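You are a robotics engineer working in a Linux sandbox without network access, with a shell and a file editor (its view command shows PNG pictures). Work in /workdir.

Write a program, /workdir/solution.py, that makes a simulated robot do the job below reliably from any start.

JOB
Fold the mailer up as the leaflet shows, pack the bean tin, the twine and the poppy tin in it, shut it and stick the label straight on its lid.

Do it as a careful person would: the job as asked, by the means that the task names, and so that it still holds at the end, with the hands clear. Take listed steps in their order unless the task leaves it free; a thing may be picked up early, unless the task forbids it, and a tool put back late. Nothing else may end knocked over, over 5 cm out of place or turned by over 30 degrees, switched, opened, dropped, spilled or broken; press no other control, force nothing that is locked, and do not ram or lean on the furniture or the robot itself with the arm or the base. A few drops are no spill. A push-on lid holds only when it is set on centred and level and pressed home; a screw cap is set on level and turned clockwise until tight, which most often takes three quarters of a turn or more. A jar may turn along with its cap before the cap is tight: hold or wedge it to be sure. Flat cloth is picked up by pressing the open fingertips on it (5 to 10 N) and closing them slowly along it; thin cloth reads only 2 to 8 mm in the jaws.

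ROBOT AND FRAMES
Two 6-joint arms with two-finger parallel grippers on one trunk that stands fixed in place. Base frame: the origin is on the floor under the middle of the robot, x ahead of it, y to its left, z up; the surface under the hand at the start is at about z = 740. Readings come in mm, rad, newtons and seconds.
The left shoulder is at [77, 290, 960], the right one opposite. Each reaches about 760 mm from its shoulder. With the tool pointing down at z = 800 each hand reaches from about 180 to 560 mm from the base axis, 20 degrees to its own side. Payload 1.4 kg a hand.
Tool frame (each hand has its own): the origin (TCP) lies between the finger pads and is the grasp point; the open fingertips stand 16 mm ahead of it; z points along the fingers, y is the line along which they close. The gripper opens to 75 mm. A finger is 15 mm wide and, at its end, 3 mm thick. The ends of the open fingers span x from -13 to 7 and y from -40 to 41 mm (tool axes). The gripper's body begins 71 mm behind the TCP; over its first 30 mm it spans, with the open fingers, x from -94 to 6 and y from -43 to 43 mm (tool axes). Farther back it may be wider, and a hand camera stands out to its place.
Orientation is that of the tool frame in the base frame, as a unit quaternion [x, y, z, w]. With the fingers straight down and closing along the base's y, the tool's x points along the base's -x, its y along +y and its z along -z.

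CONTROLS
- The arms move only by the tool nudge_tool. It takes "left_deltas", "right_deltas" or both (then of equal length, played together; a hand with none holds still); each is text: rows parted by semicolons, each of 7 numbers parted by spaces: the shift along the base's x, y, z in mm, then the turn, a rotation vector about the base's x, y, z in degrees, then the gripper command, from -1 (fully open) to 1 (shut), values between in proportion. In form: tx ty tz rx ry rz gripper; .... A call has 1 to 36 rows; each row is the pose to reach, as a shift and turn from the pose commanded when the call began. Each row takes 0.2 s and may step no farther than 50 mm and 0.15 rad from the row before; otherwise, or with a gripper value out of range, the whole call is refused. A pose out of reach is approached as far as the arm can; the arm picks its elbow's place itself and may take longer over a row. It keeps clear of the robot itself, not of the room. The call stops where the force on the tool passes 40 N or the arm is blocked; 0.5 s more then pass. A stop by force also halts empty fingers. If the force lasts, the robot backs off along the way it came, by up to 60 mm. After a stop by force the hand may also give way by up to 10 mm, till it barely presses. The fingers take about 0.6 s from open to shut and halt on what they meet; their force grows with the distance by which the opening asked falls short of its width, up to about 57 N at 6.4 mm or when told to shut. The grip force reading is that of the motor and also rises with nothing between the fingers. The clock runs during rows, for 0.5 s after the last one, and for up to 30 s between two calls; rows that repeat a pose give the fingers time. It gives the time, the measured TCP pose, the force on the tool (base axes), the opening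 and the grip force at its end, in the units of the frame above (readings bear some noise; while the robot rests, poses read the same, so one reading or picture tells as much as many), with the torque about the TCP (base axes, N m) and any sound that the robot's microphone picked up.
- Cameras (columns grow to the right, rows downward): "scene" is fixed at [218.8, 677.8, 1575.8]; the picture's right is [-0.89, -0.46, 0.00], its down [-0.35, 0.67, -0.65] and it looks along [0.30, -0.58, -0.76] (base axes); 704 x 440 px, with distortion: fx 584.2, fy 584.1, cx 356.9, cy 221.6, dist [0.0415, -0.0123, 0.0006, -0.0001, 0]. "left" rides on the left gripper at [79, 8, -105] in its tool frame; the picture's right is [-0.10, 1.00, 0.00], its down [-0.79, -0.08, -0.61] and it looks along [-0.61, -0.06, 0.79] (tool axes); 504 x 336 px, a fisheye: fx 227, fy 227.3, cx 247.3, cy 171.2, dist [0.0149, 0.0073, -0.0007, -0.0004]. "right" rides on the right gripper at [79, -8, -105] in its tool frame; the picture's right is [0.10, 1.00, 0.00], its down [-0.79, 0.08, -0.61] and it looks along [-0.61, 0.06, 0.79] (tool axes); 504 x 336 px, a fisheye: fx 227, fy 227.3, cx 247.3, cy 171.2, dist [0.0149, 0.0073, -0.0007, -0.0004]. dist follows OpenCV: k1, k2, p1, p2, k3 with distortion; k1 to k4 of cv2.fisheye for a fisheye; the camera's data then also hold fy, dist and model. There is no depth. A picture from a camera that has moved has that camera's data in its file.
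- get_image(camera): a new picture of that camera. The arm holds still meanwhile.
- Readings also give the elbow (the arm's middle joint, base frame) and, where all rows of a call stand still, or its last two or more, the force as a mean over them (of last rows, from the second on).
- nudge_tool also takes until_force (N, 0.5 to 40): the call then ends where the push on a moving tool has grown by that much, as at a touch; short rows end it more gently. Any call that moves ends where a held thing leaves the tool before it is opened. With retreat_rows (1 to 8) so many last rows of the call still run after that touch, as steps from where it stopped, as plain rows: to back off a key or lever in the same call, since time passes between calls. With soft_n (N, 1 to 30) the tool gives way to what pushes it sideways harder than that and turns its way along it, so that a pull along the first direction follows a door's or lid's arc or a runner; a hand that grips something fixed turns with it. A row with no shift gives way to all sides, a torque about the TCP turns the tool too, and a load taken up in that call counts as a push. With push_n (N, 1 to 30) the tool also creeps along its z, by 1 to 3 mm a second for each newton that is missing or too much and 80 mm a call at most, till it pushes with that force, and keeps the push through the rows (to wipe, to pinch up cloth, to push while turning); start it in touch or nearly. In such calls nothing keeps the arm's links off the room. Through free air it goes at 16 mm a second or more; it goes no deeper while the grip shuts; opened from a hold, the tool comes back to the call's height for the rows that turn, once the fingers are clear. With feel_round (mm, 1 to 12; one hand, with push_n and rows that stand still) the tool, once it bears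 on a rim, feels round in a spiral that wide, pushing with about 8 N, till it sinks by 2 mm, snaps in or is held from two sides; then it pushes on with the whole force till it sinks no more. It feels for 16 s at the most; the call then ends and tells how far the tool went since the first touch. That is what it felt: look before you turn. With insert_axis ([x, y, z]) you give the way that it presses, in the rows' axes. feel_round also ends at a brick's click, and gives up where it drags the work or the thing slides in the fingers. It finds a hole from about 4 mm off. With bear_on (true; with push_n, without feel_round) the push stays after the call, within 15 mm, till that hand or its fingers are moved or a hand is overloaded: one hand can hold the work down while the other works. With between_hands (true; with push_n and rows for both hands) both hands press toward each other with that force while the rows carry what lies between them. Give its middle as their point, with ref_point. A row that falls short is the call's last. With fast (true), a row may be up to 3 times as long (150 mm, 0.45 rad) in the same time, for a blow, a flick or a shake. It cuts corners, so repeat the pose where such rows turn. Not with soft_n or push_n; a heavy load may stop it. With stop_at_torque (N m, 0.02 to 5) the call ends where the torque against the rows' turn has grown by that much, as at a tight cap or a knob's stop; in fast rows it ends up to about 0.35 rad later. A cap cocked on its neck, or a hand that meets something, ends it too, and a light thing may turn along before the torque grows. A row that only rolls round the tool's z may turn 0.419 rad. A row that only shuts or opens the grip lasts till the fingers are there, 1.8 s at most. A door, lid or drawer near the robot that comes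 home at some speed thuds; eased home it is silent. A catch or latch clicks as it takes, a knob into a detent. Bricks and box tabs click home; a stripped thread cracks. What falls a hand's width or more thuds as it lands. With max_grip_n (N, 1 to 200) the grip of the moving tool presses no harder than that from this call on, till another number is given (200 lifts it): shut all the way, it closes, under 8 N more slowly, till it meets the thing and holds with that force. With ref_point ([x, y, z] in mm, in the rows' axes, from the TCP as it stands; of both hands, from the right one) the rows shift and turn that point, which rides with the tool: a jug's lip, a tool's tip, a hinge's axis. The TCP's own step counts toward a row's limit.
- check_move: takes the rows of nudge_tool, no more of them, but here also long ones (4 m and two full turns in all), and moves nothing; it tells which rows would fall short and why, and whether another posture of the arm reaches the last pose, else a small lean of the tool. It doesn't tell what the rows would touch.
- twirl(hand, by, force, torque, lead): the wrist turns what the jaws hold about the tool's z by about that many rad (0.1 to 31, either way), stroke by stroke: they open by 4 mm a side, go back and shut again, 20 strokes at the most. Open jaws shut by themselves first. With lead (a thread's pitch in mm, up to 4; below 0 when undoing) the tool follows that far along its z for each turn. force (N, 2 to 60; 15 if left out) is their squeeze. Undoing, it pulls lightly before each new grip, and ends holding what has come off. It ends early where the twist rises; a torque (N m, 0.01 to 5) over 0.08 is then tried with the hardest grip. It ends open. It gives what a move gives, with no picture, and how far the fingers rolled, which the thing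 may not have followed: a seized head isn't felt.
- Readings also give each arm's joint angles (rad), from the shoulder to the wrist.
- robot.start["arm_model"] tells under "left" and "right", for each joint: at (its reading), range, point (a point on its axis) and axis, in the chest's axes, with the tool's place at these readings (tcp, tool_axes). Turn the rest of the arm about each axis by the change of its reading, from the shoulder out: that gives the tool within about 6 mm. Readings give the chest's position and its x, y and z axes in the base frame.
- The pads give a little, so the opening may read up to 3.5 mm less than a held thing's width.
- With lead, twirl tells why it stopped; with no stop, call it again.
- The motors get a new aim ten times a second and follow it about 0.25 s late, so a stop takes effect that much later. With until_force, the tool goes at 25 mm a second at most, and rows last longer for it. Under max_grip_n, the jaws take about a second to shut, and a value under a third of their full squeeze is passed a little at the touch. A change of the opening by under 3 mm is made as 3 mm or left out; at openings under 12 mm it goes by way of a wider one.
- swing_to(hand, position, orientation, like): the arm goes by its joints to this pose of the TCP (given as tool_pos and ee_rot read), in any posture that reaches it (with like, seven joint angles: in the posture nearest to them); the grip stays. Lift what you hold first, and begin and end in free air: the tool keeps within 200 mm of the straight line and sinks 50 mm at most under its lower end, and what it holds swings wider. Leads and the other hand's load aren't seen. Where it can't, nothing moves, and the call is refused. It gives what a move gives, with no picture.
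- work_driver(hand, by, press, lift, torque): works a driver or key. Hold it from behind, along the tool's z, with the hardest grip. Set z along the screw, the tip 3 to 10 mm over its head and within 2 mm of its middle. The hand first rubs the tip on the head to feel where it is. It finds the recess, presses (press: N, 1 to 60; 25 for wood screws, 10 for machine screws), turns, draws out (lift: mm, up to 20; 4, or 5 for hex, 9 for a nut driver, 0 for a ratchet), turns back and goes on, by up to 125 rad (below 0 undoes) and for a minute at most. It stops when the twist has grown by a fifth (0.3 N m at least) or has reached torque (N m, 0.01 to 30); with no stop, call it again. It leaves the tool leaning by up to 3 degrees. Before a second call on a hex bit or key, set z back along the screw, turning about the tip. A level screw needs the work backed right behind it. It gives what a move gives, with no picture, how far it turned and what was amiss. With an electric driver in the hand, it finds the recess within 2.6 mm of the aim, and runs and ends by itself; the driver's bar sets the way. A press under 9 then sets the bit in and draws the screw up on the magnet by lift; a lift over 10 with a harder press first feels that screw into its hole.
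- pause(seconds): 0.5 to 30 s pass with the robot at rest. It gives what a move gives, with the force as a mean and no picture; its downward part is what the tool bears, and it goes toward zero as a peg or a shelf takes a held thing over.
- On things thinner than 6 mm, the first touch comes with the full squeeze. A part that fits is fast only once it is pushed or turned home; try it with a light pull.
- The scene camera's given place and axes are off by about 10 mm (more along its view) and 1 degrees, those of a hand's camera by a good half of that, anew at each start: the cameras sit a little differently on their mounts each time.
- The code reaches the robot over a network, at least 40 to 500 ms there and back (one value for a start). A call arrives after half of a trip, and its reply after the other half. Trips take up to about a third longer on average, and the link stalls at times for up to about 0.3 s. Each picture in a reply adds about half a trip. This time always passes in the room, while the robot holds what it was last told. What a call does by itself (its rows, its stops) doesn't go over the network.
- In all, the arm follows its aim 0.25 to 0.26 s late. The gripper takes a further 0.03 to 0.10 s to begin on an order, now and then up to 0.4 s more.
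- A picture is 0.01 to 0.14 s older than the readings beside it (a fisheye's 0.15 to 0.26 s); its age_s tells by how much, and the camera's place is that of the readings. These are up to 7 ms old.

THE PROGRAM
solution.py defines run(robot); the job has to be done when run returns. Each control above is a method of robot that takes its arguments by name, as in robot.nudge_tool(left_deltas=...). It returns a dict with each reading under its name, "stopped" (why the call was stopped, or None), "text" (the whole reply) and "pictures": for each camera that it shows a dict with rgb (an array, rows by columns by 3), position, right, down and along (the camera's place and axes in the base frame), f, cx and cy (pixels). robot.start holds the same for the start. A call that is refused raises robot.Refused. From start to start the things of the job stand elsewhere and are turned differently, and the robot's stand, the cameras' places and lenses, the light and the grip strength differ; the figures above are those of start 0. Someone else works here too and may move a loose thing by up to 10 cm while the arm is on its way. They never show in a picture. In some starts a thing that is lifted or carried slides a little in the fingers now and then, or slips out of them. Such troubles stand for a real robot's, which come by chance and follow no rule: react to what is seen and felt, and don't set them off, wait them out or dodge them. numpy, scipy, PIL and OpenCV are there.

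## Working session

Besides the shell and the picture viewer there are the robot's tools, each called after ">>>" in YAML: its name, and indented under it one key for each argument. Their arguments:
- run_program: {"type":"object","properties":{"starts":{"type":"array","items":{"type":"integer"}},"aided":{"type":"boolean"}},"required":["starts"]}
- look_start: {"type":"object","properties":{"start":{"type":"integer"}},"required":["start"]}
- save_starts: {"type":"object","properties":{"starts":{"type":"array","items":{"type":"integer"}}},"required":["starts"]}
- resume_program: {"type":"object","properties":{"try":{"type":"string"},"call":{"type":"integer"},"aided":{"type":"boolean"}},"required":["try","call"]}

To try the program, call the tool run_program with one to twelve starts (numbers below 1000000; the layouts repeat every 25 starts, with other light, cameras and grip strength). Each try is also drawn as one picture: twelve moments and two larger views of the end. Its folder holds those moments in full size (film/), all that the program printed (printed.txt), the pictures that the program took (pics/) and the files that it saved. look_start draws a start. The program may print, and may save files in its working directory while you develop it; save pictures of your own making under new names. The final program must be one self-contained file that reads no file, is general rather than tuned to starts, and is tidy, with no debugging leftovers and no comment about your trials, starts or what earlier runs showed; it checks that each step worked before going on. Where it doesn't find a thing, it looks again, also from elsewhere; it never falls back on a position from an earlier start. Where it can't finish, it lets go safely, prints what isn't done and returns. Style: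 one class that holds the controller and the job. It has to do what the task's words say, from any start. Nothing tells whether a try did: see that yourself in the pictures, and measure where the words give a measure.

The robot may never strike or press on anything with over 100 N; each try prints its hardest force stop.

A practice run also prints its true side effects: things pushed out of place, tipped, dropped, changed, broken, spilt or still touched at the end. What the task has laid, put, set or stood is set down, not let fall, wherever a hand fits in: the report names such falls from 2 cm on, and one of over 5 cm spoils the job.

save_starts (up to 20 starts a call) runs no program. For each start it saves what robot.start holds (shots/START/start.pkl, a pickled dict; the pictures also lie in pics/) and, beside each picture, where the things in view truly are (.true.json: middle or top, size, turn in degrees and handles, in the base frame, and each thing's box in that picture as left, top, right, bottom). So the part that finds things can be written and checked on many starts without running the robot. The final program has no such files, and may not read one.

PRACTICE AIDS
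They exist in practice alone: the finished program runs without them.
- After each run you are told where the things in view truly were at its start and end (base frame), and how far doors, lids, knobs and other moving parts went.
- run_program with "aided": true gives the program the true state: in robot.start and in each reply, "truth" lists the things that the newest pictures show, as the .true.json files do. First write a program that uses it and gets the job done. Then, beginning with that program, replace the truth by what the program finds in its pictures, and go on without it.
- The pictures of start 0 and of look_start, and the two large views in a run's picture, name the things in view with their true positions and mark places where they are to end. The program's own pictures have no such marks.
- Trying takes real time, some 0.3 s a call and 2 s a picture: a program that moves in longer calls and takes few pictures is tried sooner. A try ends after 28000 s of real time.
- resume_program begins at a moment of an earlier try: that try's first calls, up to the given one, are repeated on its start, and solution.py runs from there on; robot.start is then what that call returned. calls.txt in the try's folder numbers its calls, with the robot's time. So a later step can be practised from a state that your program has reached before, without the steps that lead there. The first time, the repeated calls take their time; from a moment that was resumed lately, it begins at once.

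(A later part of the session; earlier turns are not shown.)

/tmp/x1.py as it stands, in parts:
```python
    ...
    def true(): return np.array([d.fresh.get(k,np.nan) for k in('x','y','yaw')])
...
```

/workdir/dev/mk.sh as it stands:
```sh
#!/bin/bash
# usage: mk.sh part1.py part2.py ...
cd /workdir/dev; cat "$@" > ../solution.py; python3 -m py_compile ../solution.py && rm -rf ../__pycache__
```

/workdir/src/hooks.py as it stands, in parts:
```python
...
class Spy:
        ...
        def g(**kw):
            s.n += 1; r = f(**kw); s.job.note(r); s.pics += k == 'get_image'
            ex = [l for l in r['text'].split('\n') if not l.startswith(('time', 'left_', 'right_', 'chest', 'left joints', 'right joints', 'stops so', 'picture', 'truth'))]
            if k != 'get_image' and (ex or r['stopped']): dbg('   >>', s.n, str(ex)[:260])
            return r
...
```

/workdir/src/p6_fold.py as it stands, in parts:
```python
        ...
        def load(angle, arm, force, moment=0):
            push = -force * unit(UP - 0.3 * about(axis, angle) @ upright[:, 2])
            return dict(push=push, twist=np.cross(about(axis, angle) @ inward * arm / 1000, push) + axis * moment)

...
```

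```bash
cd /workdir/src; cat hooks.py; cat mk.sh; cat show.sh
```

```text
# ================================================================ DEV ONLY
import pickle, glob, os, time, threading, _thread, traceback
np.set_printoptions(precision=1, suppress=True, linewidth=200)
def dbg(*a):
    with open('dbg.txt', 'a') as f: print(*a, file=f)
def watchdog(sec):
    def stop():
        _thread.interrupt_main(); time.sleep(30); os._exit(1)
    t = threading.Timer(sec, stop); t.daemon = True; t.start()
TRUE = {'front wall': 'front', 'back wall': 'back', 'lid': 'lid', 'tuck flap': 'tuck'}
for _h in HANDS:
    TRUE.update({f'{_h} {a}': f'{_h} {b}' for a, b in (('front ear', 'front_ear'), ('back ear', 'back_ear'), ('lid wing', 'wing'), ('outer wall', 'outer'), ('wall top', 'top'), ('inner wall', 'inner'))})
def short(k): return k.replace('left ', 'L').replace('right ', 'R').replace('front_ear', 'fe').replace('back_ear', 'be')
class Spy:
    def __init__(s, robot, n): s.robot = robot; s.n = n; s.Refused = robot.Refused; s.start = robot.start; s.job = None; s.pics = 0
    def __getattr__(s, k):
        f = getattr(s.robot, k)
        def g(**kw):
            s.n += 1; r = f(**kw); s.job.note(r); s.pics += k == 'get_image'
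            ex = [l for l in r['text'].split('\n') if not l.startswith(('time', 'left_', 'right_', 'chest', 'left joints', 'right joints', 'stops so', 'picture', 'truth'))]
            if k != 'get_image' and (ex or r['stopped']): dbg('   >>', s.n, str(ex)[:260])
            return r
        return g
class Dev(MailerJob):
    verbose = True; holder = carried = None; locked = {}; reviving = False; detail = (); quiet = ('prise', 'slide', 'pick', 'clear_away', 'hover'); correct = False
    def __init__(s, robot):
        s.truth = {}; s.fresh = {}; s.said = {}; s.gauge = None; s.views = []; s.looks = []; s.note(robot.start)
        super().__init__(Spy(robot, 0)); s.robot.job = s
    def __getstate__(s): return {k: v for k, v in s.__dict__.items() if k not in ('robot', 'views', 'looks', 'reading')}
    def keep(s, name=None):
        s.calls = s.robot.n; os.makedirs('st', exist_ok=True); pickle.dump(s.__getstate__(), open(f'st/{name or s.calls}.pkl', 'wb'))
    def mark(s, name): s.keep(name); dbg('MARK', name, 'call', s.robot.n, 'real %.0f' % (time.time() - T0))
    def note(s, r):
        T = {t['name']: t for t in r.get('truth', [])}; s.truth.update(T); s.fresh = {TRUE[k[7:]]: t['now'] for k, t in T.items() if k[7:] in TRUE}
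        m = T.get('mailer')
        if m:
            B = yawed(m['yaw'] + 90)
            for w, kids in (('back', ('lid', 'left back ear', 'right back ear')), ('front', ('left front ear', 'right front ear'))):
                for k in kids:
                    t = T.get('mailer ' + k)
                    if t and w not in s.fresh and m['tilt'] < 3:
                        if k == 'lid': v = B.T @ (np.array(t['pivot']) - m['centre']) - [61.3, 0, 0]
                        else: v = B.T @ t['axis']; v = v * np.sign(v[2] + 1e-6) * [1 if w == 'back' else -1, 1, 1]
                        if v[2] > 0.1: s.fresh[w] = np.degrees(np.arctan2(v[2], v[0]))
            s.fresh.update(x=m['centre'][0], y=m['centre'][1], yaw=wrapped(m['yaw'] + 90), tilt=m['tilt'])
            if s.gauge is not None:
                p = s.mine(m['centre']); s.fresh.update(x=p[0], y=p[1], yaw=s.fresh['yaw'] + s.gauge[2])
        t, m = T.get('label'), T.get('mailer lid')
        if m and getattr(s, 'labelling', 0): s.lid = m
        if t and hasattr(s, 'lid'):
            m = s.lid; yaw = heading(m['axis']) + 90; v = yawed(yaw).T @ (np.array(t['centre']) - m['centre'])
            s.fresh.update(lx=v[0], ly=v[1], lz=t['centre'][2], lyaw=wrapped(t['yaw'] + 90 - yaw), ltilt=t['tilt'])
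            if 'label feeder' in T: s.fresh.update(fx=T['label feeder']['centre'][0], fy=T['label feeder']['centre'][1])
    def label_on_lid(s):
        f = super().label_on_lid(); dbg(s.robot.n, 'LABEL seen', f and (np.round(f.place[:2], 1), round(f.yaw, 1)), 'true', [round(s.fresh.get(k, 99), 1) for k in ('lx', 'ly', 'lyaw', 'lid')], s.state[[0, 1, 5]]); return f
    def stick_label(s):
        s.labelling = 1; super().stick_label()
    def mine(s, p): return yawed(s.gauge[2]) @ (np.array(p, float) - s.gauge[0]) + s.gauge[1] if s.gauge is not None else np.array(p, float)
    def changes(s):
        a = {k: round(v) for k, v in s.fresh.items() if abs(v - s.said.get(k, 0)) > 1.6}; s.said.update(a)
        return ' '.join('%s=%d' % (short(k), v) for k, v in a.items())
    def play(s, hand, plan, **o):
        ok = super().play(hand, plan, **o); s.keep(); tag = [f.name for f in traceback.extract_stack() if f.name not in ('play', 'glide', 'move', 'sweep', 'travel', 'fly', '<lambda>', '<genexpr>', 'insist', 'play2')][-1]
        if s.verbose and tag not in ('calibrate_hand', 'spread_arms') + s.quiet:
            c = s.changes(); axes = s.site(hand)[1]; e = axes.T @ (s.pose(hand)[0] - s.arms[hand].goal[0])
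            if c or tag in s.detail or not (tag in ('look', 'rise') or np.linalg.norm(e) < 7):
                dbg(s.robot.n, tag, hand[0], np.round(s.where(hand)), 'err', np.round(e), 'op %.0f' % s.opening(hand), *(['F', np.round(axes.T @ s.reading[hand + '_force'])] if np.abs(s.arms[hand].load[:3]).max() > 6 else []), *(['tilt %.1f gf %.0f' % (np.degrees(np.arcsin(s.pose(hand)[1][2, 1])), s.reading[hand + '_grip_force'])] if tag == 'prise' else []), c)
        if s.fresh.get('tilt', 0) > 50: raise RuntimeError('tipped')
        return ok
    def see(s, camera):
        v = super().see(camera); v.index = s.robot.pics - 1
        s.views.append(dict({k: getattr(v, k) for k in ('camera', 'lens', 'eye', 'axes', 'doubt', 'arms', 'given', 'index')}, cast=s.casts[camera], call=s.robot.n, fresh=dict(s.fresh), state=s.state.copy(),
                            things={k: (s.mine(t['centre']), t['yaw'] + (s.gauge[2] if s.gauge else 0), t['tilt']) for k, t in s.truth.items() if k in (*GOODS, 'label')}))
        s.keep(); return v
    def learn(s, view):
        ok = super().learn(view)
        if not ok: dbg('  learn failed', s.robot.n, view.camera)
        return ok
    def calibrate(s, counts):
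        v = super().calibrate(counts); m = s.truth.get('mailer')
        dbg('calibrated', {c: '%.1f' % np.mean([np.sum(s.misfit(k, s.calibration) ** 2) / 6 for k in s.sights if k.camera == c] or [0]) for c in UNKNOWNS}, s.state[[0, 1, 5]], m and (m['centre'], m['yaw'] + 90))
        for h in HANDS: dbg('   ', h, 'lag', s.arms[h].lag * 1e3, 'bias', s.arms[h].bias * 1e3, 'foot', s.errors(h)[30:33], 'cam', s.errors(h)[6:9])
        if m:
            a = np.array(s.truth['mailer left inner wall']['pivot']) - s.truth['mailer right inner wall']['pivot'] if all(f'mailer {h} inner wall' in s.truth for h in HANDS) else level(m['yaw'] + 180)
            yaw = heading(a) - 90; yaw = yaw if abs(wrapped(yaw - m['yaw'] - 90)) < 0.7 else m['yaw'] + 90
            s.gauge = np.r_[m['centre'][:2], 0], np.r_[s.state[:2], 0], wrapped(s.state[5] - yaw)
        return v
    def survey_table(s, view): super().survey_table(view); dbg(s.table)
    def spot(s, view, name):
        f = super().spot(view, name); t = s.truth.get(name)
        dbg(s.robot.n, 'spot', name, view.camera, f and (f.place[:2], round(f.yaw), round(f.miss, 1)), 'err', f and t and ((f.place - s.mine(t['centre']))[:2], round(wrapped(f.yaw - t['yaw'] - (90 if name == 'label' else 0), 180)))); return f
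    def estimate(s, views, unsure):
        fit = super().estimate(views, unsure); s.last = Record(found=fit.found, share=fit.share, spread=fit.spread)
        s.looks.append(dict(views=[v.index for v in views], unsure=unsure, locked=dict(s.locked), prior=s.state.copy(), fit=fit.state.copy(), fresh=dict(s.fresh))); return fit
    def look(s, hand, stance=HIGH_VIEW, unsure=None):
        try: super().look(hand, stance, unsure)
        except RuntimeError as e:
            dbg('LOOK FAILED', e)
            if not (s.correct and s.fresh): raise
        true = {}
        for v in s.views[-3:]: true.update(v['fresh'])
        bad = {k: s.angle(k) - v for k, v in true.items() if k in SLOT and abs(s.angle(k) - v) > (1.4 if k in ('x', 'y', 'yaw') else 2.5 if k in (unsure or ()) or k in ('front', 'back') else 6)}
        dbg(s.robot.n, 'LOOK', hand[0], '%d %.2f' % (s.last.found, s.last.share), ' '.join('%s=%.0f' % (short(k), s.angle(k)) for k in unsure or ()), '| off:', ' '.join('%s%+.0f' % (short(k), v) for k, v in bad.items()), '|', s.changes())
        if s.correct and true.get('tilt', 0) < 4: s.expect({k: true[k] for k, v in bad.items() if abs(v) > 4})
        s.keep()
    def carry_out(s, name, stage):
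        ok = super().carry_out(name, stage)
        if ok: s.mark(stage.__name__)
        if ok and stage.__name__ in ('pack', 'shut'):
            T = s.truth; m = T['mailer']; B = yawed(m['yaw'] + 90); dbg('GOODS', *[np.round(B.T @ (np.array(T[k]['centre']) - np.r_[m['centre'][:2], 740])) for k in GOODS])
        s.save(); return ok
    def withdraw(s): dbg('SETBACK', traceback.format_exc().strip().split('\n')[-1], [f.name for f in traceback.extract_tb(__import__('sys').exc_info()[2])]); super().withdraw()
    def stages(s):
        L = super().stages(); names = [f.__name__ for _, f in L]
        return [a for a in L[names.index(s.first) if s.first else 0:names.index(s.final) + 1 if s.final else None]]
    def save(s): pickle.dump((s.views, s.looks), open('log.pkl', 'wb'))
def begin(robot, state=None):
    global T0; T0 = time.time()
    if state is None: return Dev(robot)
    D = [pickle.load(open(glob.glob('/workdir/runs/%s*/st/%s.pkl' % tuple(one.split('/')))[0], 'rb')) for one in state.split('|')]
    d = Dev.__new__(Dev); d.__dict__.update(min(D, key=lambda k: sum(min(np.linalg.norm(k['arms'][h].sent[0] - robot.start[h + '_tool_pos']), np.linalg.norm(forward(h, k['arms'][h].joints)[0] - robot.start[h + '_tool_pos'])) for h in HANDS)))
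    d.views = []; d.looks = []; d.robot = Spy(robot, d.calls); d.robot.job = d; d.reading = robot.start; return d
def go(robot, state=None, first=None, final=None, limit=2400, extra=None, until=None):
    if until: limit = until - time.time()
    if until and limit < 420: return
    watchdog(limit); d = begin(robot, state); d.first = first; d.final = final
    try: extra(d) if extra else d.work()
    except BaseException: dbg(traceback.format_exc()); print(traceback.format_exc()[-600:])
    dbg('END', d.robot.n, 'real %.0f' % (time.time() - T0)); d.save()
#!/bin/bash
# mk.sh            -> final program
# mk.sh 'go(robot,...)' -> dev program
cd /workdir/src; cat p1_math.py p2_vision.py p3a_tables.py p3_control.py p4_see.py p5_goods.py p6_fold.py $(ls p7*.py p8*.py 2>/dev/null) p9_end.py > job.py
if [ -z "$1" ]; then cp job.py ../solution.py; else (cat job.py hooks.py; [ -n "$2" ] && cat "$2"; echo "def run(robot): $1") > ../solution.py; fi
python3 -m py_compile ../solution.py && rm -rf ../__pycache__
#!/bin/bash
# show.sh RUN [from-pattern] [width]
for d in /workdir/runs/$1*; do echo == $(basename $d); sed 's/np.float64//g; s/array//g; s/\. / /g; s/\.\]/]/g; s/\[ */[/g; s/  */ /g' $d/dbg.txt | awk -v pat="${2:-.}" '$0~pat{p=1} p' | cut -c1-${3:-160}; done
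```

View /workdir/runs/103_start15/film.png

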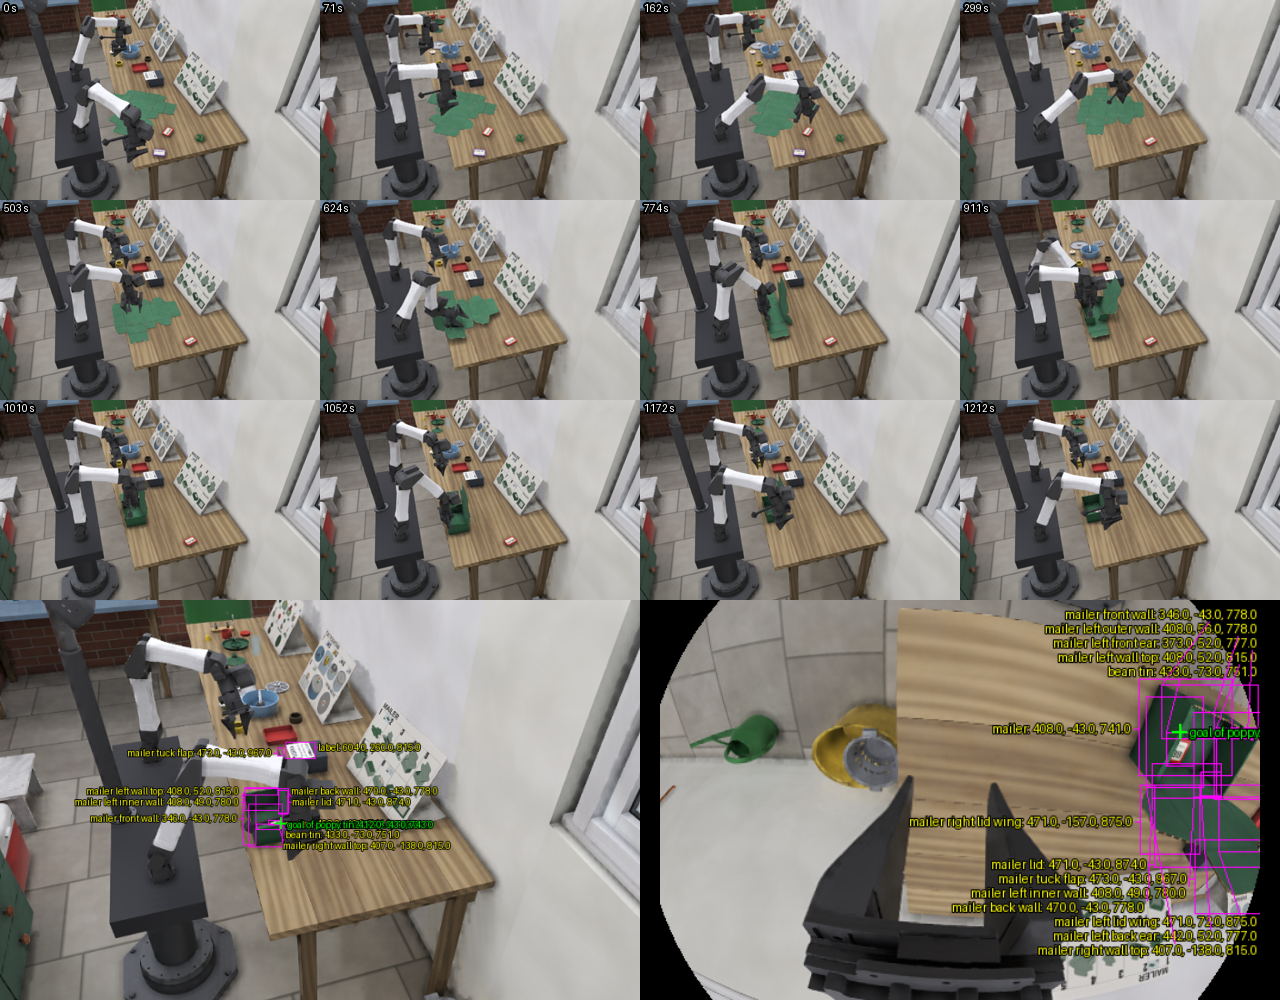

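```bash
cd /workdir/src; ./show.sh 103_start14 . 200 | head -150
```

```text
== 103_start14
6 park l [-71 476 246] err [3 -3 2] op 75 x=374 y=-34 yaw=4
calibrated {'left': '0.3', 'right': '0.4', 'scene': '0.0'} [369.8 -38.1 4.1] ([374.0, -34.0, 741.0], 4.0)
 left lag [4.2 26.7 16.5 18 17.7 19.5] bias [-1.7 -3.6 -2.7 0 0.6 0.2] foot [0.2 -1 -1.3] cam [-1.6 -2.5 2.9]
 right lag [6 21.6 17 16.7 20.1 19.5] bias [1.2 -0 -5 1.3 -1.4 1.6] foot [0.7 0.5 -0.9] cam [0.2 3.8 -0.6]
59 overlook r [7 249 211] err [-6 -4 -8] op 0 x=370 y=-38
namespace(near=(212.0), right=(-452.0), far=(722.0))
63 spot bean tin scene (([532.5, -343.3]), -24, (1.5)) err (([0.1, 1.1]), 0)
64 spot twine scene (([286.8, -374.5]), 21, (1.4)) err (([-0.4, 0 ]), 21)
65 spot poppy tin scene (([420.7, -371.8]), 35, (1.5)) err (([0.5, 0.6]), -1)
66 spot label scene (([502.7, 219.3]), 2, (3.8)) err (([-0 , 2.4]), -2)
68 spot label left (([498.8, 218.3]), 3, (2.4)) err (([-4 , 1.4]), -1)
71 spot poppy tin right (([419.3, -372.2]), 35, (1.3)) err (([-0.8, 0.3]), -1)
82 LOOK r 663 0.95 | off: | 
88 rise r [169 98 96] err [2 -2 -2] op 0 x=374 y=-59 yaw=1
92 LOOK r 688 0.97 | off: | 
calibrated {'left': '0.6', 'right': '0.6', 'scene': '0.0'} [372.6 -56.9 1.4] ([378.0, -55.0, 742.0], 1.0)
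 left lag [5.1 27 15.8 16.5 16.6 19.6] bias [0.1 -4.7 0.2 -1.6 -0.5 0.1] foot [-0.3 -1.3 -1.6] cam [-1.5 -2.2 1.3]
 right lag [5 22.7 16.3 17.2 20.1 20.8] bias [0.8 -1.3 -3.5 -0.8 -0.7 0.1] foot [0.8 0.6 -0.7] cam [0.3 3.8 -0.8]
157 prepare l [-33 207 238] err [-3 2 3] op 75 y=-57
MARK prepare call 157 real 245
161 LOOK r 635 0.96 | off: | 
169 grip r [-106 71 1] err [-7 0 -3] op 66 F [-4 1 20] x=372
170 grip r [-105 71 2] err [-9 1 -2] op 64 F [-6 -0 21] 
178 look r [-14 177 170] err [1 2 -0] op 75 front=17 x=368 y=-59
181 LOOK r 643 0.97 front=18 | off: | 
188 grip r [-4 217 0] err [-1 3 -3] op 72 F [-2 0 24] y=-61
190 grip r [-4 218 0] err [-1 8 -2] op 66 F [-4 4 24] 
197 look r [-16 176 170] err [-1 1 -0] op 75 Rinner=21
200 LOOK r 639 0.96 Rinner=19 | off: | 
208 grip l [-3 219 0] err [-2 5 -3] op 66 F [-3 3 20] y=-59
216 look l [-15 177 171] err [0 2 1] op 75 Linner=22 x=366
219 LOOK l 649 0.97 Linner=17 | off: Linner-5 | 
228 grip r [100 121 -2] err [7 -3 -3] op 65 F [7 -1 15] 
 >> 229 ['stopped in row 4 (right hand): the held thing left the tool; the commanded pose is now the measured one']
238 look r [-16 174 171] err [-1 -1 1] op 75 Rbe=4 x=382 y=-48 yaw=-1 tilt=5
241 LOOK r 640 0.97 back=5 base=5 | off: | 
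247 grip r [103 121 -1] err [-1 -3 -5] op 74 F [6 -3 16] back=5
250 grip r [102 121 -2] err [4 -3 -5] op 65 F [9 -4 14] Rbe=2 x=384
251 grip r [102 121 -2] err [6 -2 -4] op 65 F [8 -4 14] tilt=3
252 grip r [110 118 -2] err [13 -3 -3] op 74 F [10 -3 15] x=391 yaw=3 tilt=0
253 grip r [111 118 -2] err [13 -3 -3] op 74 F [9 -2 15] 
254 grip r [110 118 -2] err [15 -3 -2] op 73 F [10 -2 15] Rbe=4
255 grip r [111 118 -1] err [19 -3 -1] op 69 F [8 -2 15] 
256 grip r [113 118 -0] err [23 -3 0] op 65 F [9 -2 15] back=8
260 look r [-16 175 174] err [-1 -0 4] op 74 back=20
263 LOOK r 581 0.91 back=20 base=0 | off: | 
MARK break_creases call 264 real 450
271 LOOK r 409 0.83 back=21 | off: | 
276 fold_front_wall r [-17 17 45] err [-11 -3 -6] op 42 front=122
277 fold_front_wall r [-82 15 118] err [3 -5 4] op 60 front=68 y=-50
282 LOOK r 386 0.84 front=68 | off: | 
283 rise l [24 25 150] err [1 -4 2] op 0 x=397 tilt=21
MARK raise_front_wall call 283 real 498
286 hold_down l [-13 204 7] err [-7 6 4] op 52 Linner=6 Ltop=-5 back=22 x=392 tilt=0
287 bear_down l [-15 205 5] err [-9 7 2] op 52 F [-2 3 27] 
291 LOOK r 483 0.79 back=24 | off: | 
294 fold_back_wall r [-43 61 189] err [-3 -1 -0] op 0 lid=7 back=117
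295 fold_back_wall r [8 64 35] err [4 2 25] op 0 F [-0 5 28] Rbe=-25 back=148 lid=2
296 fold_back_wall r [4 64 28] err [-0 2 18] op 0 F [2 2 24] Rbe=-50 back=155 front=65
297 fold_back_wall r [122 170 265] err [2 -0 5] op 0 Lbe=-28 front=60 back=89
301 LOOK r 447 0.94 back=89 lid=-2 | off: Lbe+10 | 
302 rise l [-1 197 101] err [5 2 3] op 52 Linner=13 Ltop=-2 lid=0
303 raise_back_wall l [-30 205 237] err [-0 0 2] op 52 Rbe=-28
MARK raise_back_wall call 303 real 557
306 hold_front_wall r [-60 49 53] err [2 -6 5] op 3 front=88 back=85 x=394 y=-44
311 LOOK l 585 0.86 front=91 | off: front+3 | 
316 fold_ear l [-38 67 25] err [3 4 -1] op 0 Lfe=157
317 fold_ear l [-23 191 178] err [7 -9 8] op 0 Lfe=90
321 LOOK l 546 0.87 Lfe=83 front=91 | off: front+3 Lfe-7 | 
 >> 324 ['stopped in row 11 (left hand): the force on the tool passed its limit at 40 N (the readings are from after the stop); the commanded pose is now the measured one']
327 fold_ear l [89 63 63] err [34 3 34] op 0 Lbe=-21 back=99 Lwing=40 lid=-2
328 fold_ear l [-22 194 179] err [8 -6 9] op 0 Lwing=20 back=89 x=386 y=-40 yaw=7
333 LOOK l 416 0.81 Lbe=-22 back=91 | off: Lfe-7 Lwing-15 | 
334 release_front_wall r [-62 54 52] err [-4 -1 -1] op 55 front=68
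340 LOOK r 561 0.91 front=69 | off: | 
343 hold_front_wall r [-55 49 54] err [7 -6 6] op 3 front=87 back=86 x=395 y=-36
348 LOOK l 541 0.89 front=91 | off: front+3 Lfe-6 y-1 | 
349 carry r [-78 63 53] err [-0 -0 -0] op 3 back=83 x=388 y=-58 yaw=0
354 LOOK l 517 0.85 | off: front+3 Lfe-7 | 
 >> 357 ['stopped in row 11 (left hand): the force on the tool passed its limit at 40 N (the readings are from after the stop); the commanded pose is now the measured one']
360 fold_ear l [85 67 58] err [29 6 29] op 0 front=89 Lbe=-3 back=100 Lwing=31 x=383 y=-55 yaw=3
361 fold_ear l [-31 200 177] err [-1 -0 7] op 0 Lwing=20 back=89 x=380
366 LOOK l 400 0.84 Lbe=-1 back=89 | off: Lfe-7 | 
367 release_front_wall r [-60 53 52] err [-2 1 -1] op 55 front=68
370 look r [-31 205 236] err [-1 -0 1] op 55 Lbe=-1 Ltop=1
373 LOOK r 509 0.90 front=69 | off: | 
376 hold_front_wall r [-61 52 49] err [1 -3 1] op 3 front=88 back=85 x=382 y=-51 yaw=5
381 LOOK l 453 0.87 front=91 | off: front+3 Lfe-6 | 
382 carry r [-58 53 48] err [1 -2 -0] op 3 x=391 y=-57 yaw=0
387 LOOK l 454 0.85 | off: front+3 Lfe-7 | 
390 fold_ear l [124 150 45] err [27 22 33] op 0 
392 fold_ear l [91 75 42] err [35 14 13] op 0 Lbe=32 Lwing=28 back=94 lid=0 x=382 y=-70
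393 fold_ear l [-22 198 178] err [8 -2 8] op 0 front=90 Lwing=20 back=90 x=375 y=-66 yaw=3
397 LOOK l 328 0.72 Lbe=90 back=89 | off: Lfe-7 | 
SETBACK RuntimeError: the left back ear is not in ['carry_out', 'fold_ears', 'until']
400 withdraw r [-56 51 46] err [-6 6 -3] op 40 front=75 x=379
401 rise r [-43 42 202] err [7 -2 4] op 40 front=68 back=83 Rbe=-24 x=384
403 look r [-30 207 237] err [0 2 2] op 40 Lbe=4
406 LOOK r 516 0.86 front=69 back=83 | off: Lbe+46 | 
409 hold_front_wall r [-54 52 54] err [8 -3 6] op 3 front=87 x=392 y=-62 yaw=5
414 LOOK l 453 0.80 front=91 | off: front+3 y-3 | 
415 carry r [-70 42 54] err [1 -0 -0] op 3 x=388 y=-56 yaw=1
420 LOOK l 450 0.76 | off: | 
422 fold_ear l [95 204 59] err [1 2 -1] op 0 back=81
423 fold_ear l [120 151 48] err [27 19 37] op 0 
425 fold_ear l [60 61 27] err [2 0 -2] op 0 Lbe=170 back=78
426 fold_ear l [-26 196 177] err [4 -4 7] op 0 
430 LOOK l 473 0.89 Lbe=100 back=78 | off: | 
431 release_front_wall r [-63 56 52] err [0 -0 -2] op 55 front=68
433 look r [-30 207 240] err [0 2 5] op 55 Lbe=96
436 LOOK r 572 0.94 front=69 | off: | 
439 hold_front_wall l [-63 52 49] err [-0 -3 1] op 3 front=88 x=390 y=-59
444 LOOK r 473 0.83 front=90 | off: Lbe+6 x-1 | 
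449 fold_ear r [-38 66 28] err [3 2 2] op 0 Rfe=157
450 fold_ear r [-22 196 175] err [8 -4 5] op 0 Rfe=90
454 LOOK r 458 0.86 Rfe=85 front=89 | off: Lbe+7 Rfe-5 x-2 | 
457 fold_ear r [103 115 1] err [-3 -2 -7] op 0 Rbe=-21
459 fold_ear r [61 63 28] err [2 3 -1] op 0 Rbe=159 back=62
460 fold_ear r [-22 196 175] err [8 -4 5] op 0 
461 look r [-31 207 235] err [-1 2 -0] op 0 Rbe=89
464 LOOK r 463 0.87 Rbe=92 back=62 | off: Lbe+8 Rbe+4 x-2 | 
MARK fold_ears call 464 real 1245
468 raise_strip r [-12 51 126] err [0 -2 -0] op 0 Rinner=42 Rtop=9 Router=89
469 raise_strip r [-8 234 84] err [4 4 -6] op 0 Rinner=24 Rtop=1 Router=42
473 LOOK r 547 0.81 Router=42 Rinner=26 back=63 | off: Lbe+8 Rfe-7 y-5 | 
475 reach_behind_lid r [213 59 138] err [-5 -3 -11] op 0 
476 nudge r [38 60 216] err [2 -2 2] op 0 front=92 tuck=-2 lid=6 back=92 tilt=4
477 nudge r [182 151 210] err [2 1 2] op 0 front=89 lid=1 tilt=0
481 LOOK r 462 0.79 back=90 lid=0 | off: Lbe+8 Rfe-6 y-5 | 
486 roll_strip r [-11 86 29] err [1 -10 1] op 26 Router=89 Rinner=64 Rtop=98 back=90
487 seat_strip r [-13 84 31] err [-1 -11 -1] op 22 Rinner=66
488 seat_strip r [-12 90 33] err [-0 -6 -1] op 16 Rinner=98 Rtop=74 y=-63
489 seat_strip r [-12 94 35] err [0 -2 1] op 30 x=388
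490 seat_strip r [-18 92 27] err [-6 -4 -5] op 15 
491 seat_strip r [-17 105 28] err [-5 9 -6] op 12 Rinner=107 Rtop=72 x=390 y=-76
492 seat_strip r [-17 106 26] err [-5 10 -5] op 9 F [-6 4 8] Rinner=100 Rtop=80
 >> 493 ['heard: click, click']
493 seat_strip r [-18 106 26] err [-6 10 -5] op 9 F [-4 9 8] 
MARK roll_right_wall call 496 real 1468
502 LOOK l 678 0.86 front=90 | off: y-2 | 
505 hold_front_wall r [-64 54 45] err [-1 -1 -3] op 2 x=388 yaw=-1
510 LOOK l 422 0.82 front=90 | off: Lbe+10 | 
511 carry r [-61 184 45] err [-3 -1 -1] op 2 y=-204
516 LOOK l 395 0.80 | off: Lbe+10 | 
518 raise_strip l [-15 266 54] err [-3 4 -6] op 0 
519 raise_strip l [-9 244 2] err [3 4 -1] op 0 Ltop=-1
520 raise_strip l [-10 64 125] err [2 11 -1] op 0 Linner=35 Ltop=8 Lwing=155 Louter=88 back=86
521 raise_strip l [-13 235 81] err [-1 5 -9] op 0 Linner=19 Ltop=1 Louter=42 back=88
522 look l [-29 205 238] err [1 0 3] op 0 lid=-1 Lwing=82
```

View /workdir/runs/103_start14/film.png

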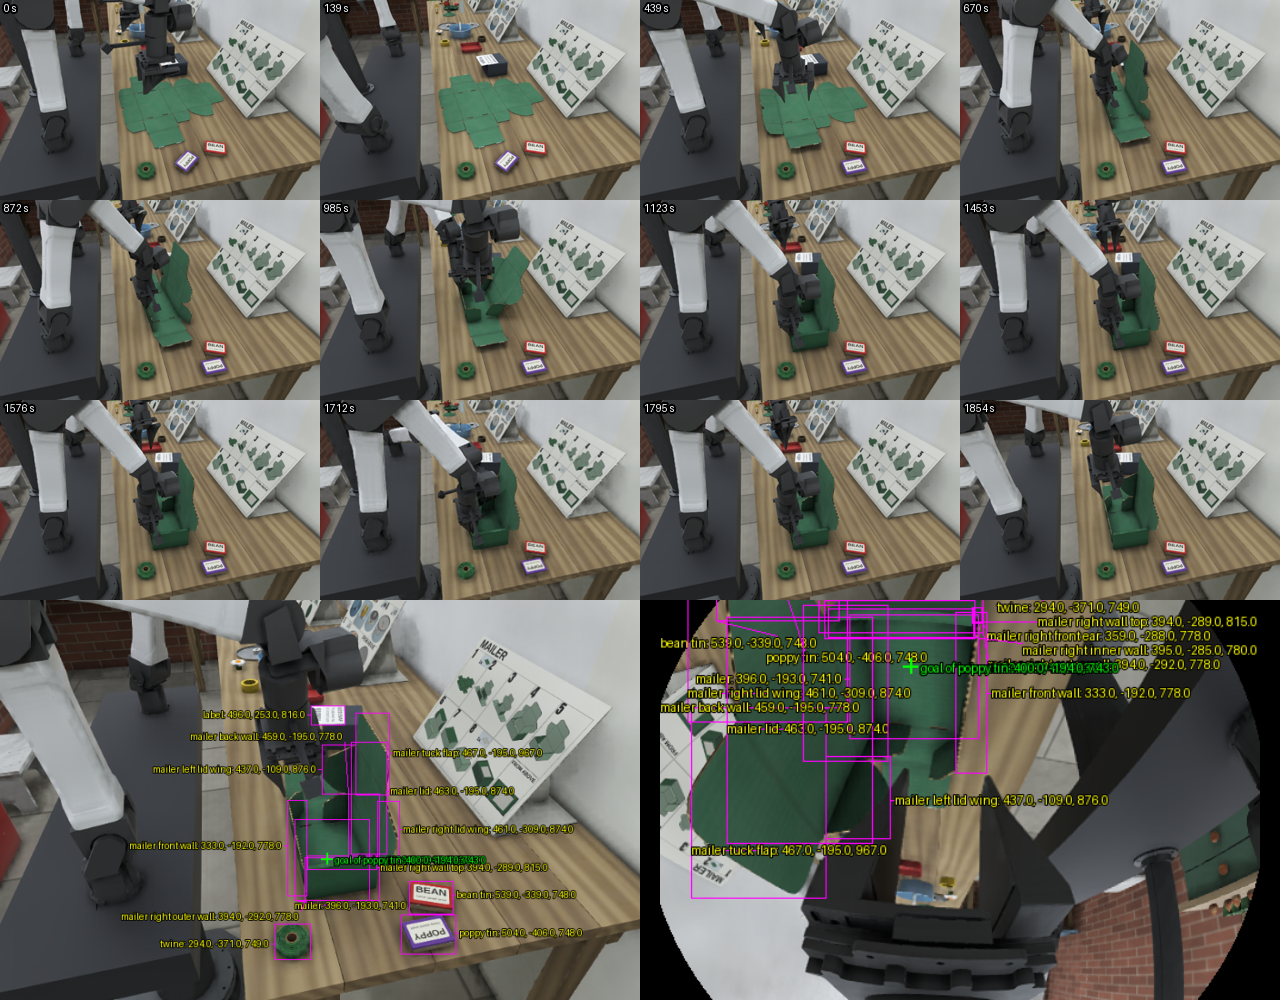

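```bash
cd /workdir/src; ./show.sh 103_start14 '^522' 200 | head -50; grep -n "FEEDER\b\|^LABEL\|^HAND_CORNERS\|^TIP\|^WALL\|^STRIP\|^INNER\|^TRUNK" p1_math.py p2_vision.py | head -20; sed -n '/^PARTS/,/^def flat_state/p' p1_math.py p2_vision.py | head -70
```

```text
== 103_start14
522 look l [-29 205 238] err [1 0 3] op 0 lid=-1 Lwing=82
525 LOOK l 359 0.72 Louter=44 Linner=22 back=89 | off: Linner+3 Lwing-53 y+4 Lbe+11 | 
527 roll_strip l [-16 232 84] err [-4 2 -6] op 0 
530 roll_strip l [-14 127 27] err [-2 31 -1] op 25 Louter=90 Ltop=-1 Linner=7 Lwing=92 y=-212 yaw=-3
531 seat_strip l [-15 126 27] err [-3 30 -5] op 0 Ltop=1 Lwing=109
532 seat_strip l [-23 128 11] err [-11 32 -20] op 0 F [4 -3 2] Ltop=-1 Linner=9
533 seat_strip l [-24 138 11] err [-12 43 -20] op 0 F [-7 18 6] Ltop=2
 >> 534 ['the left forearm leant on something, up to 5 N']
534 seat_strip l [-22 142 15] err [-10 46 -16] op 0 F [-5 18 5] Lfe=94 Ltop=4 Linner=11
 >> 535 ['the left forearm leant on something, up to 8 N']
535 seat_strip l [-15 142 21] err [-3 46 -10] op 0 F [-6 23 5] Lfe=100 back=86 x=391 y=-217 yaw=-5
 >> 536 ['the left forearm leant on something, up to 6 N']
536 seat_strip l [-13 145 26] err [-1 50 -5] op 30 Lfe=102
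537 seat_strip l [-19 125 13] err [-7 29 -19] op 0 Lfe=93 Ltop=0 Linner=9 y=-215 yaw=-3
538 seat_strip l [-25 126 4] err [-13 30 -27] op 0 F [4 -7 -0] Lfe=90
539 seat_strip l [-27 135 10] err [-15 40 -21] op 0 F [-7 17 6] 
 >> 540 ['the left forearm leant on something, up to 5 N']
540 seat_strip l [-24 139 14] err [-12 44 -17] op 0 F [-9 21 5] Lfe=94 Ltop=3 y=-217
 >> 541 ['the left forearm leant on something, up to 8 N']
541 seat_strip l [-18 141 20] err [-6 45 -11] op 0 F [-8 23 4] Lfe=102 x=393 y=-220 yaw=-5
 >> 542 ['the left forearm leant on something, up to 7 N']
542 seat_strip l [-16 144 23] err [-4 48 -8] op 29 Lfe=104
543 seat_strip l [-23 121 15] err [-11 26 -17] op 0 Lfe=91 Ltop=-1 y=-218
544 seat_strip l [-26 123 8] err [-14 27 -23] op 0 F [4 -6 0] 
545 seat_strip l [-27 133 9] err [-15 37 -22] op 0 F [-6 16 5] Ltop=1
 >> 546 ['the left forearm leant on something, up to 5 N']
546 seat_strip l [-25 137 12] err [-13 41 -19] op 0 F [-8 21 4] 
 >> 547 ['the left forearm leant on something, up to 8 N']
547 seat_strip l [-20 140 19] err [-8 44 -12] op 0 F [-7 22 3] Lfe=99 Ltop=3 y=-222
 >> 548 ['the left forearm leant on something, up to 7 N']
548 seat_strip l [-17 143 22] err [-5 47 -9] op 30 Lfe=102
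549 seat_strip l [-22 120 15] err [-10 24 -17] op 0 Lfe=91 Ltop=-1 y=-220
550 seat_strip l [-28 122 6] err [-16 27 -25] op 0 F [5 -7 0] 
551 seat_strip l [-26 131 7] err [-14 36 -24] op 0 F [-7 15 5] 
 >> 552 ['the left forearm leant on something, up to 5 N']
552 seat_strip l [-24 136 12] err [-12 41 -19] op 0 F [-8 19 4] Ltop=2
 >> 553 ['the left forearm leant on something, up to 7 N']
553 seat_strip l [-20 139 18] err [-8 43 -13] op 0 F [-8 21 4] Lfe=97 y=-223
 >> 554 ['the left forearm leant on something, up to 7 N']
554 seat_strip l [-18 141 21] err [-6 46 -10] op 30 
555 seat_strip l [-22 118 16] err [-10 23 -16] op 0 Lfe=90 Ltop=-1
556 seat_strip l [-29 121 5] err [-17 26 -26] op 0 F [5 -7 -0] 
557 seat_strip l [-28 130 6] err [-16 35 -25] op 0 F [-8 16 4] 
 >> 558 ['the left forearm leant on something, up to 6 N']
558 seat_strip l [-26 135 11] err [-14 40 -20] op 0 F [-9 20 4] Ltop=2
 >> 559 ['the left forearm leant on something, up to 7 N']
559 seat_strip l [-21 138 17] err [-9 43 -14] op 0 F [-8 21 4] Lfe=97 x=395 y=-225
 >> 560 ['the left forearm leant on something, up to 7 N']
560 seat_strip l [-19 140 21] err [-7 45 -10] op 30 
p1_math.py:85:TIP = np.array([-3, 0, 16.])                                # between the fingertips, in tool axes
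p1_math.py:87:HAND_CORNERS = np.array([(x, y, z) for xs, half, zs in (((-10, 4), 41, (16,)), ((-94, 7), 60, (-62, -72)),
p1_math.py:90:TRUNK_FRONT, TRUNK_TOP = 176, 872
p1_math.py:224:WALL_X, WALL_Y, WALL_HEIGHT = 61.3, 98.9, 73.
p2_vision.py:282:LABEL_LENGTH, LABEL_WIDTH, FEEDER_HEIGHT = 91., 110., 75.
p2_vision.py:283:LABEL = np.array([(x * LABEL_LENGTH / 2, y * LABEL_WIDTH / 2, FEEDER_HEIGHT) for x in (-1, 1) for y in (-1, 1)])
p2_vision.py:284:FEEDER = np.array([(x, y, 0.) for x, y in oblong(-46, 96, -60, 60)])       # with the label, about its middle
PARTS = list(PANELS)
PARENTS = [None if parent is None else PARTS.index(parent) for parent, *_ in PANELS.values()]
CREASE_POINTS = np.array([(*point, 0.) for _, point, _, _ in PANELS.values()])
CREASE_AXES = np.array([(*axis, 0.) for _, _, axis, _ in PANELS.values()])
# A state of the mailer is an array: its place, two small tilts, its yaw, then each crease's angle.
SLOT = {name: k for k, name in enumerate(['x', 'y', 'z', 'roll', 'pitch', 'yaw'] + PARTS)}


def flat_state(x, y, yaw):
```

```bash
cd /workdir; ls shots | tr '\n' ' '; echo; cat > src/x10.py <<'E'
import json,glob,re
import numpy as np
seen={}
for d in sorted(glob.glob('/workdir/shots/*'),key=lambda p:int(p.split('/')[-1])):
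    s=int(d.split('/')[-1])
    if s%25 in seen: continue
    T={}
    for f in glob.glob(d+'/pics/*.true.json'):
        j=json.load(open(f)); L=j if isinstance(j,list) else j.get('things',j.get('truth'))
        for t in L: T[t['name']]=t
    seen[s%25]=T
for k in sorted(seen):
    T=seen[k]; g=lambda n:(T[n]['centre'][:2],T[n]['yaw']) if n in T else None
    print(k,'M',g('mailer'),'L',g('label'),'|',[g(n) and g(n)[0] for n in('bean tin','twine','poppy tin')], [n for n in T if not n.startswith('mailer') and n not in('label','bean tin','twine','poppy tin')])
E
python3 src/x10.py; grep -h namespace runs/09[469]*/dbg.txt runs/103*/dbg.txt | sed 's/np.float64//g' | sort | uniq -c | head -30
```

```text
0 1 10 1000 1001 1002 1003 1004 1005 1006 1007 1008 1009 1010 1011 11 2 2000 2001 2002 2003 2004 2005 2006 2007 2008 2009 2010 2011 2025 2026 2027 2028 2029 2030 2031 2032 2033 2034 2035 2036 25 26 29 3 3000 3001 3002 3003 3004 3005 3006 3007 3008 3009 3010 3011 3031 3056 3081 3106 34 4 40000 40001 40002 40003 40004 40005 40006 40007 40008 40009 40010 40011 40029 40030 40031 40032 40033 40034 40035 40036 5 50 51 52 53 54 55 56 57 58 59 6 60 61 7 75 76 77 78 79 8 80 81 82 83 84 85 86 9 
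0 M ([453.0, 92.0], -62.0) L ([602.0, 398.0], -117.0) | [[424.0, -198.0], [483.0, -294.0], [308.0, -147.0]] []
1 M ([372.0, -52.0], -90.0) L ([456.0, 309.0], -59.0) | [[578.0, -306.0], [727.0, -370.0], [491.0, -406.0]] []
2 M ([334.0, -46.0], -71.0) L ([456.0, 367.0], -88.0) | [[267.0, -289.0], [568.0, -186.0], [524.0, -330.0]] []
3 M ([322.0, 20.0], -127.0) L ([476.0, 386.0], -126.0) | [[364.0, -285.0], [456.0, -355.0], [564.0, -319.0]] []
4 M ([422.0, 27.0], -65.0) L ([385.0, 418.0], -122.0) | [[358.0, -352.0], [626.0, -138.0], [384.0, -229.0]] []
5 M ([338.0, 90.0], -72.0) L ([563.0, 354.0], -117.0) | [[409.0, -267.0], [505.0, -284.0], [306.0, -339.0]] []
6 M ([394.0, -23.0], -72.0) L ([597.0, 300.0], -78.0) | [[582.0, -199.0], [496.0, -333.0], [727.0, -262.0]] ['new foam ring', 'scrap tray', 'label feeder']
7 M ([421.0, -37.0], -89.0) L ([507.0, 372.0], -76.0) | [[421.0, -383.0], [679.0, -358.0], [572.0, -266.0]] []
8 M ([355.0, 63.0], -86.0) L ([370.0, 376.0], -55.0) | [[266.0, -197.0], [453.0, -296.0], [532.0, -178.0]] []
9 M ([331.0, -93.0], -76.0) L ([303.0, 336.0], -123.0) | [[367.0, -428.0], [591.0, -384.0], [536.0, -279.0]] []
10 M ([423.0, 41.0], -91.0) L ([574.0, 404.0], -80.0) | [[364.0, -299.0], [490.0, -283.0], [539.0, -181.0]] []
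11 M ([330.0, 120.0], -91.0) L ([480.0, 467.0], -75.0) | [[442.0, -225.0], [644.0, -142.0], [444.0, -93.0]] []
      1 namespace(near=(168.0), right=(-392.0), far=(686.0))
      1 namespace(near=(172.0), right=(-392.0), far=(686.0))
      2 namespace(near=(200.0), right=(-488.0), far=(718.0))
      1 namespace(near=(204.0), right=(-384.0), far=(678.0))
      1 namespace(near=(204.0), right=(-396.0), far=(714.0))
      1 namespace(near=(204.0), right=(-400.0), far=(714.0))
      3 namespace(near=(208.0), right=(-364.0), far=(722.0))
      1 namespace(near=(208.0), right=(-384.0), far=(678.0))
      2 namespace(near=(208.0), right=(-400.0), far=(718.0))
      1 namespace(near=(208.0), right=(-452.0), far=(718.0))
      1 namespace(near=(212.0), right=(-348.0), far=(722.0))
      1 namespace(near=(212.0), right=(-360.0), far=(722.0))
      1 namespace(near=(212.0), right=(-452.0), far=(722.0))
      1 namespace(near=(212.0), right=(-492.0), far=(714.0))
      1 namespace(near=(212.0), right=(-500.0), far=(718.0))
      1 namespace(near=(220.0), right=(-396.0), far=(738.0))
      1 namespace(near=(220.0), right=(-400.0), far=(734.0))
      1 namespace(near=(224.0), right=(-396.0), far=(734.0))
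      2 namespace(near=(252.0), right=(-400.0), far=(766.0))
      1 namespace(near=(252.0), right=(-488.0), far=(770.0))
      1 namespace(near=(252.0), right=(-492.0), far=(770.0))
      1 namespace(near=(252.0), right=(-500.0), far=(758.0))
      2 namespace(near=(260.0), right=(-392.0), far=(774.0))
      1 namespace(near=(260.0), right=(-400.0), far=(766.0))
      2 namespace(near=(264.0), right=(-388.0), far=(842.0))
      2 namespace(near=(268.0), right=(-400.0), far=(778.0))
      1 namespace(near=(268.0), right=(-492.0), far=(770.0))
      1 namespace(near=(312.0), right=(-484.0), far=(794.4))
      1 namespace(near=(316.0), right=(-448.0), far=(822.0))
      2 namespace(near=(316.0), right=(-448.0), far=(826.0))
```

>>> save_starts:
  starts: [12,13,14,15,16,17,37,38,39,40,41,42]

```text
shots/12: start.pkl, pics/000_scene.true.json, pics/000_right.true.json, pics/000_left.true.json
shots/13: start.pkl, pics/000_scene.true.json, pics/000_right.true.json, pics/000_left.true.json
shots/14: start.pkl, pics/000_scene.true.json, pics/000_right.true.json, pics/000_left.true.json
shots/15: start.pkl, pics/000_scene.true.json, pics/000_right.true.json, pics/000_left.true.json
shots/16: start.pkl, pics/000_scene.true.json, pics/000_right.true.json, pics/000_left.true.json
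shots/17: start.pkl, pics/000_scene.true.json, pics/000_right.true.json, pics/000_left.true.json
shots/37: start.pkl, pics/000_scene.true.json, pics/000_right.true.json, pics/000_left.true.json
shots/38: start.pkl, pics/000_scene.true.json, pics/000_right.true.json, pics/000_left.true.json
shots/39: start.pkl, pics/000_scene.true.json, pics/000_right.true.json, pics/000_left.true.json
shots/40: start.pkl, pics/000_scene.true.json, pics/000_right.true.json, pics/000_left.true.json
shots/41: start.pkl, pics/000_scene.true.json, pics/000_right.true.json, pics/000_left.true.json
shots/42: start.pkl, pics/000_scene.true.json, pics/000_right.true.json, pics/000_left.true.json
```

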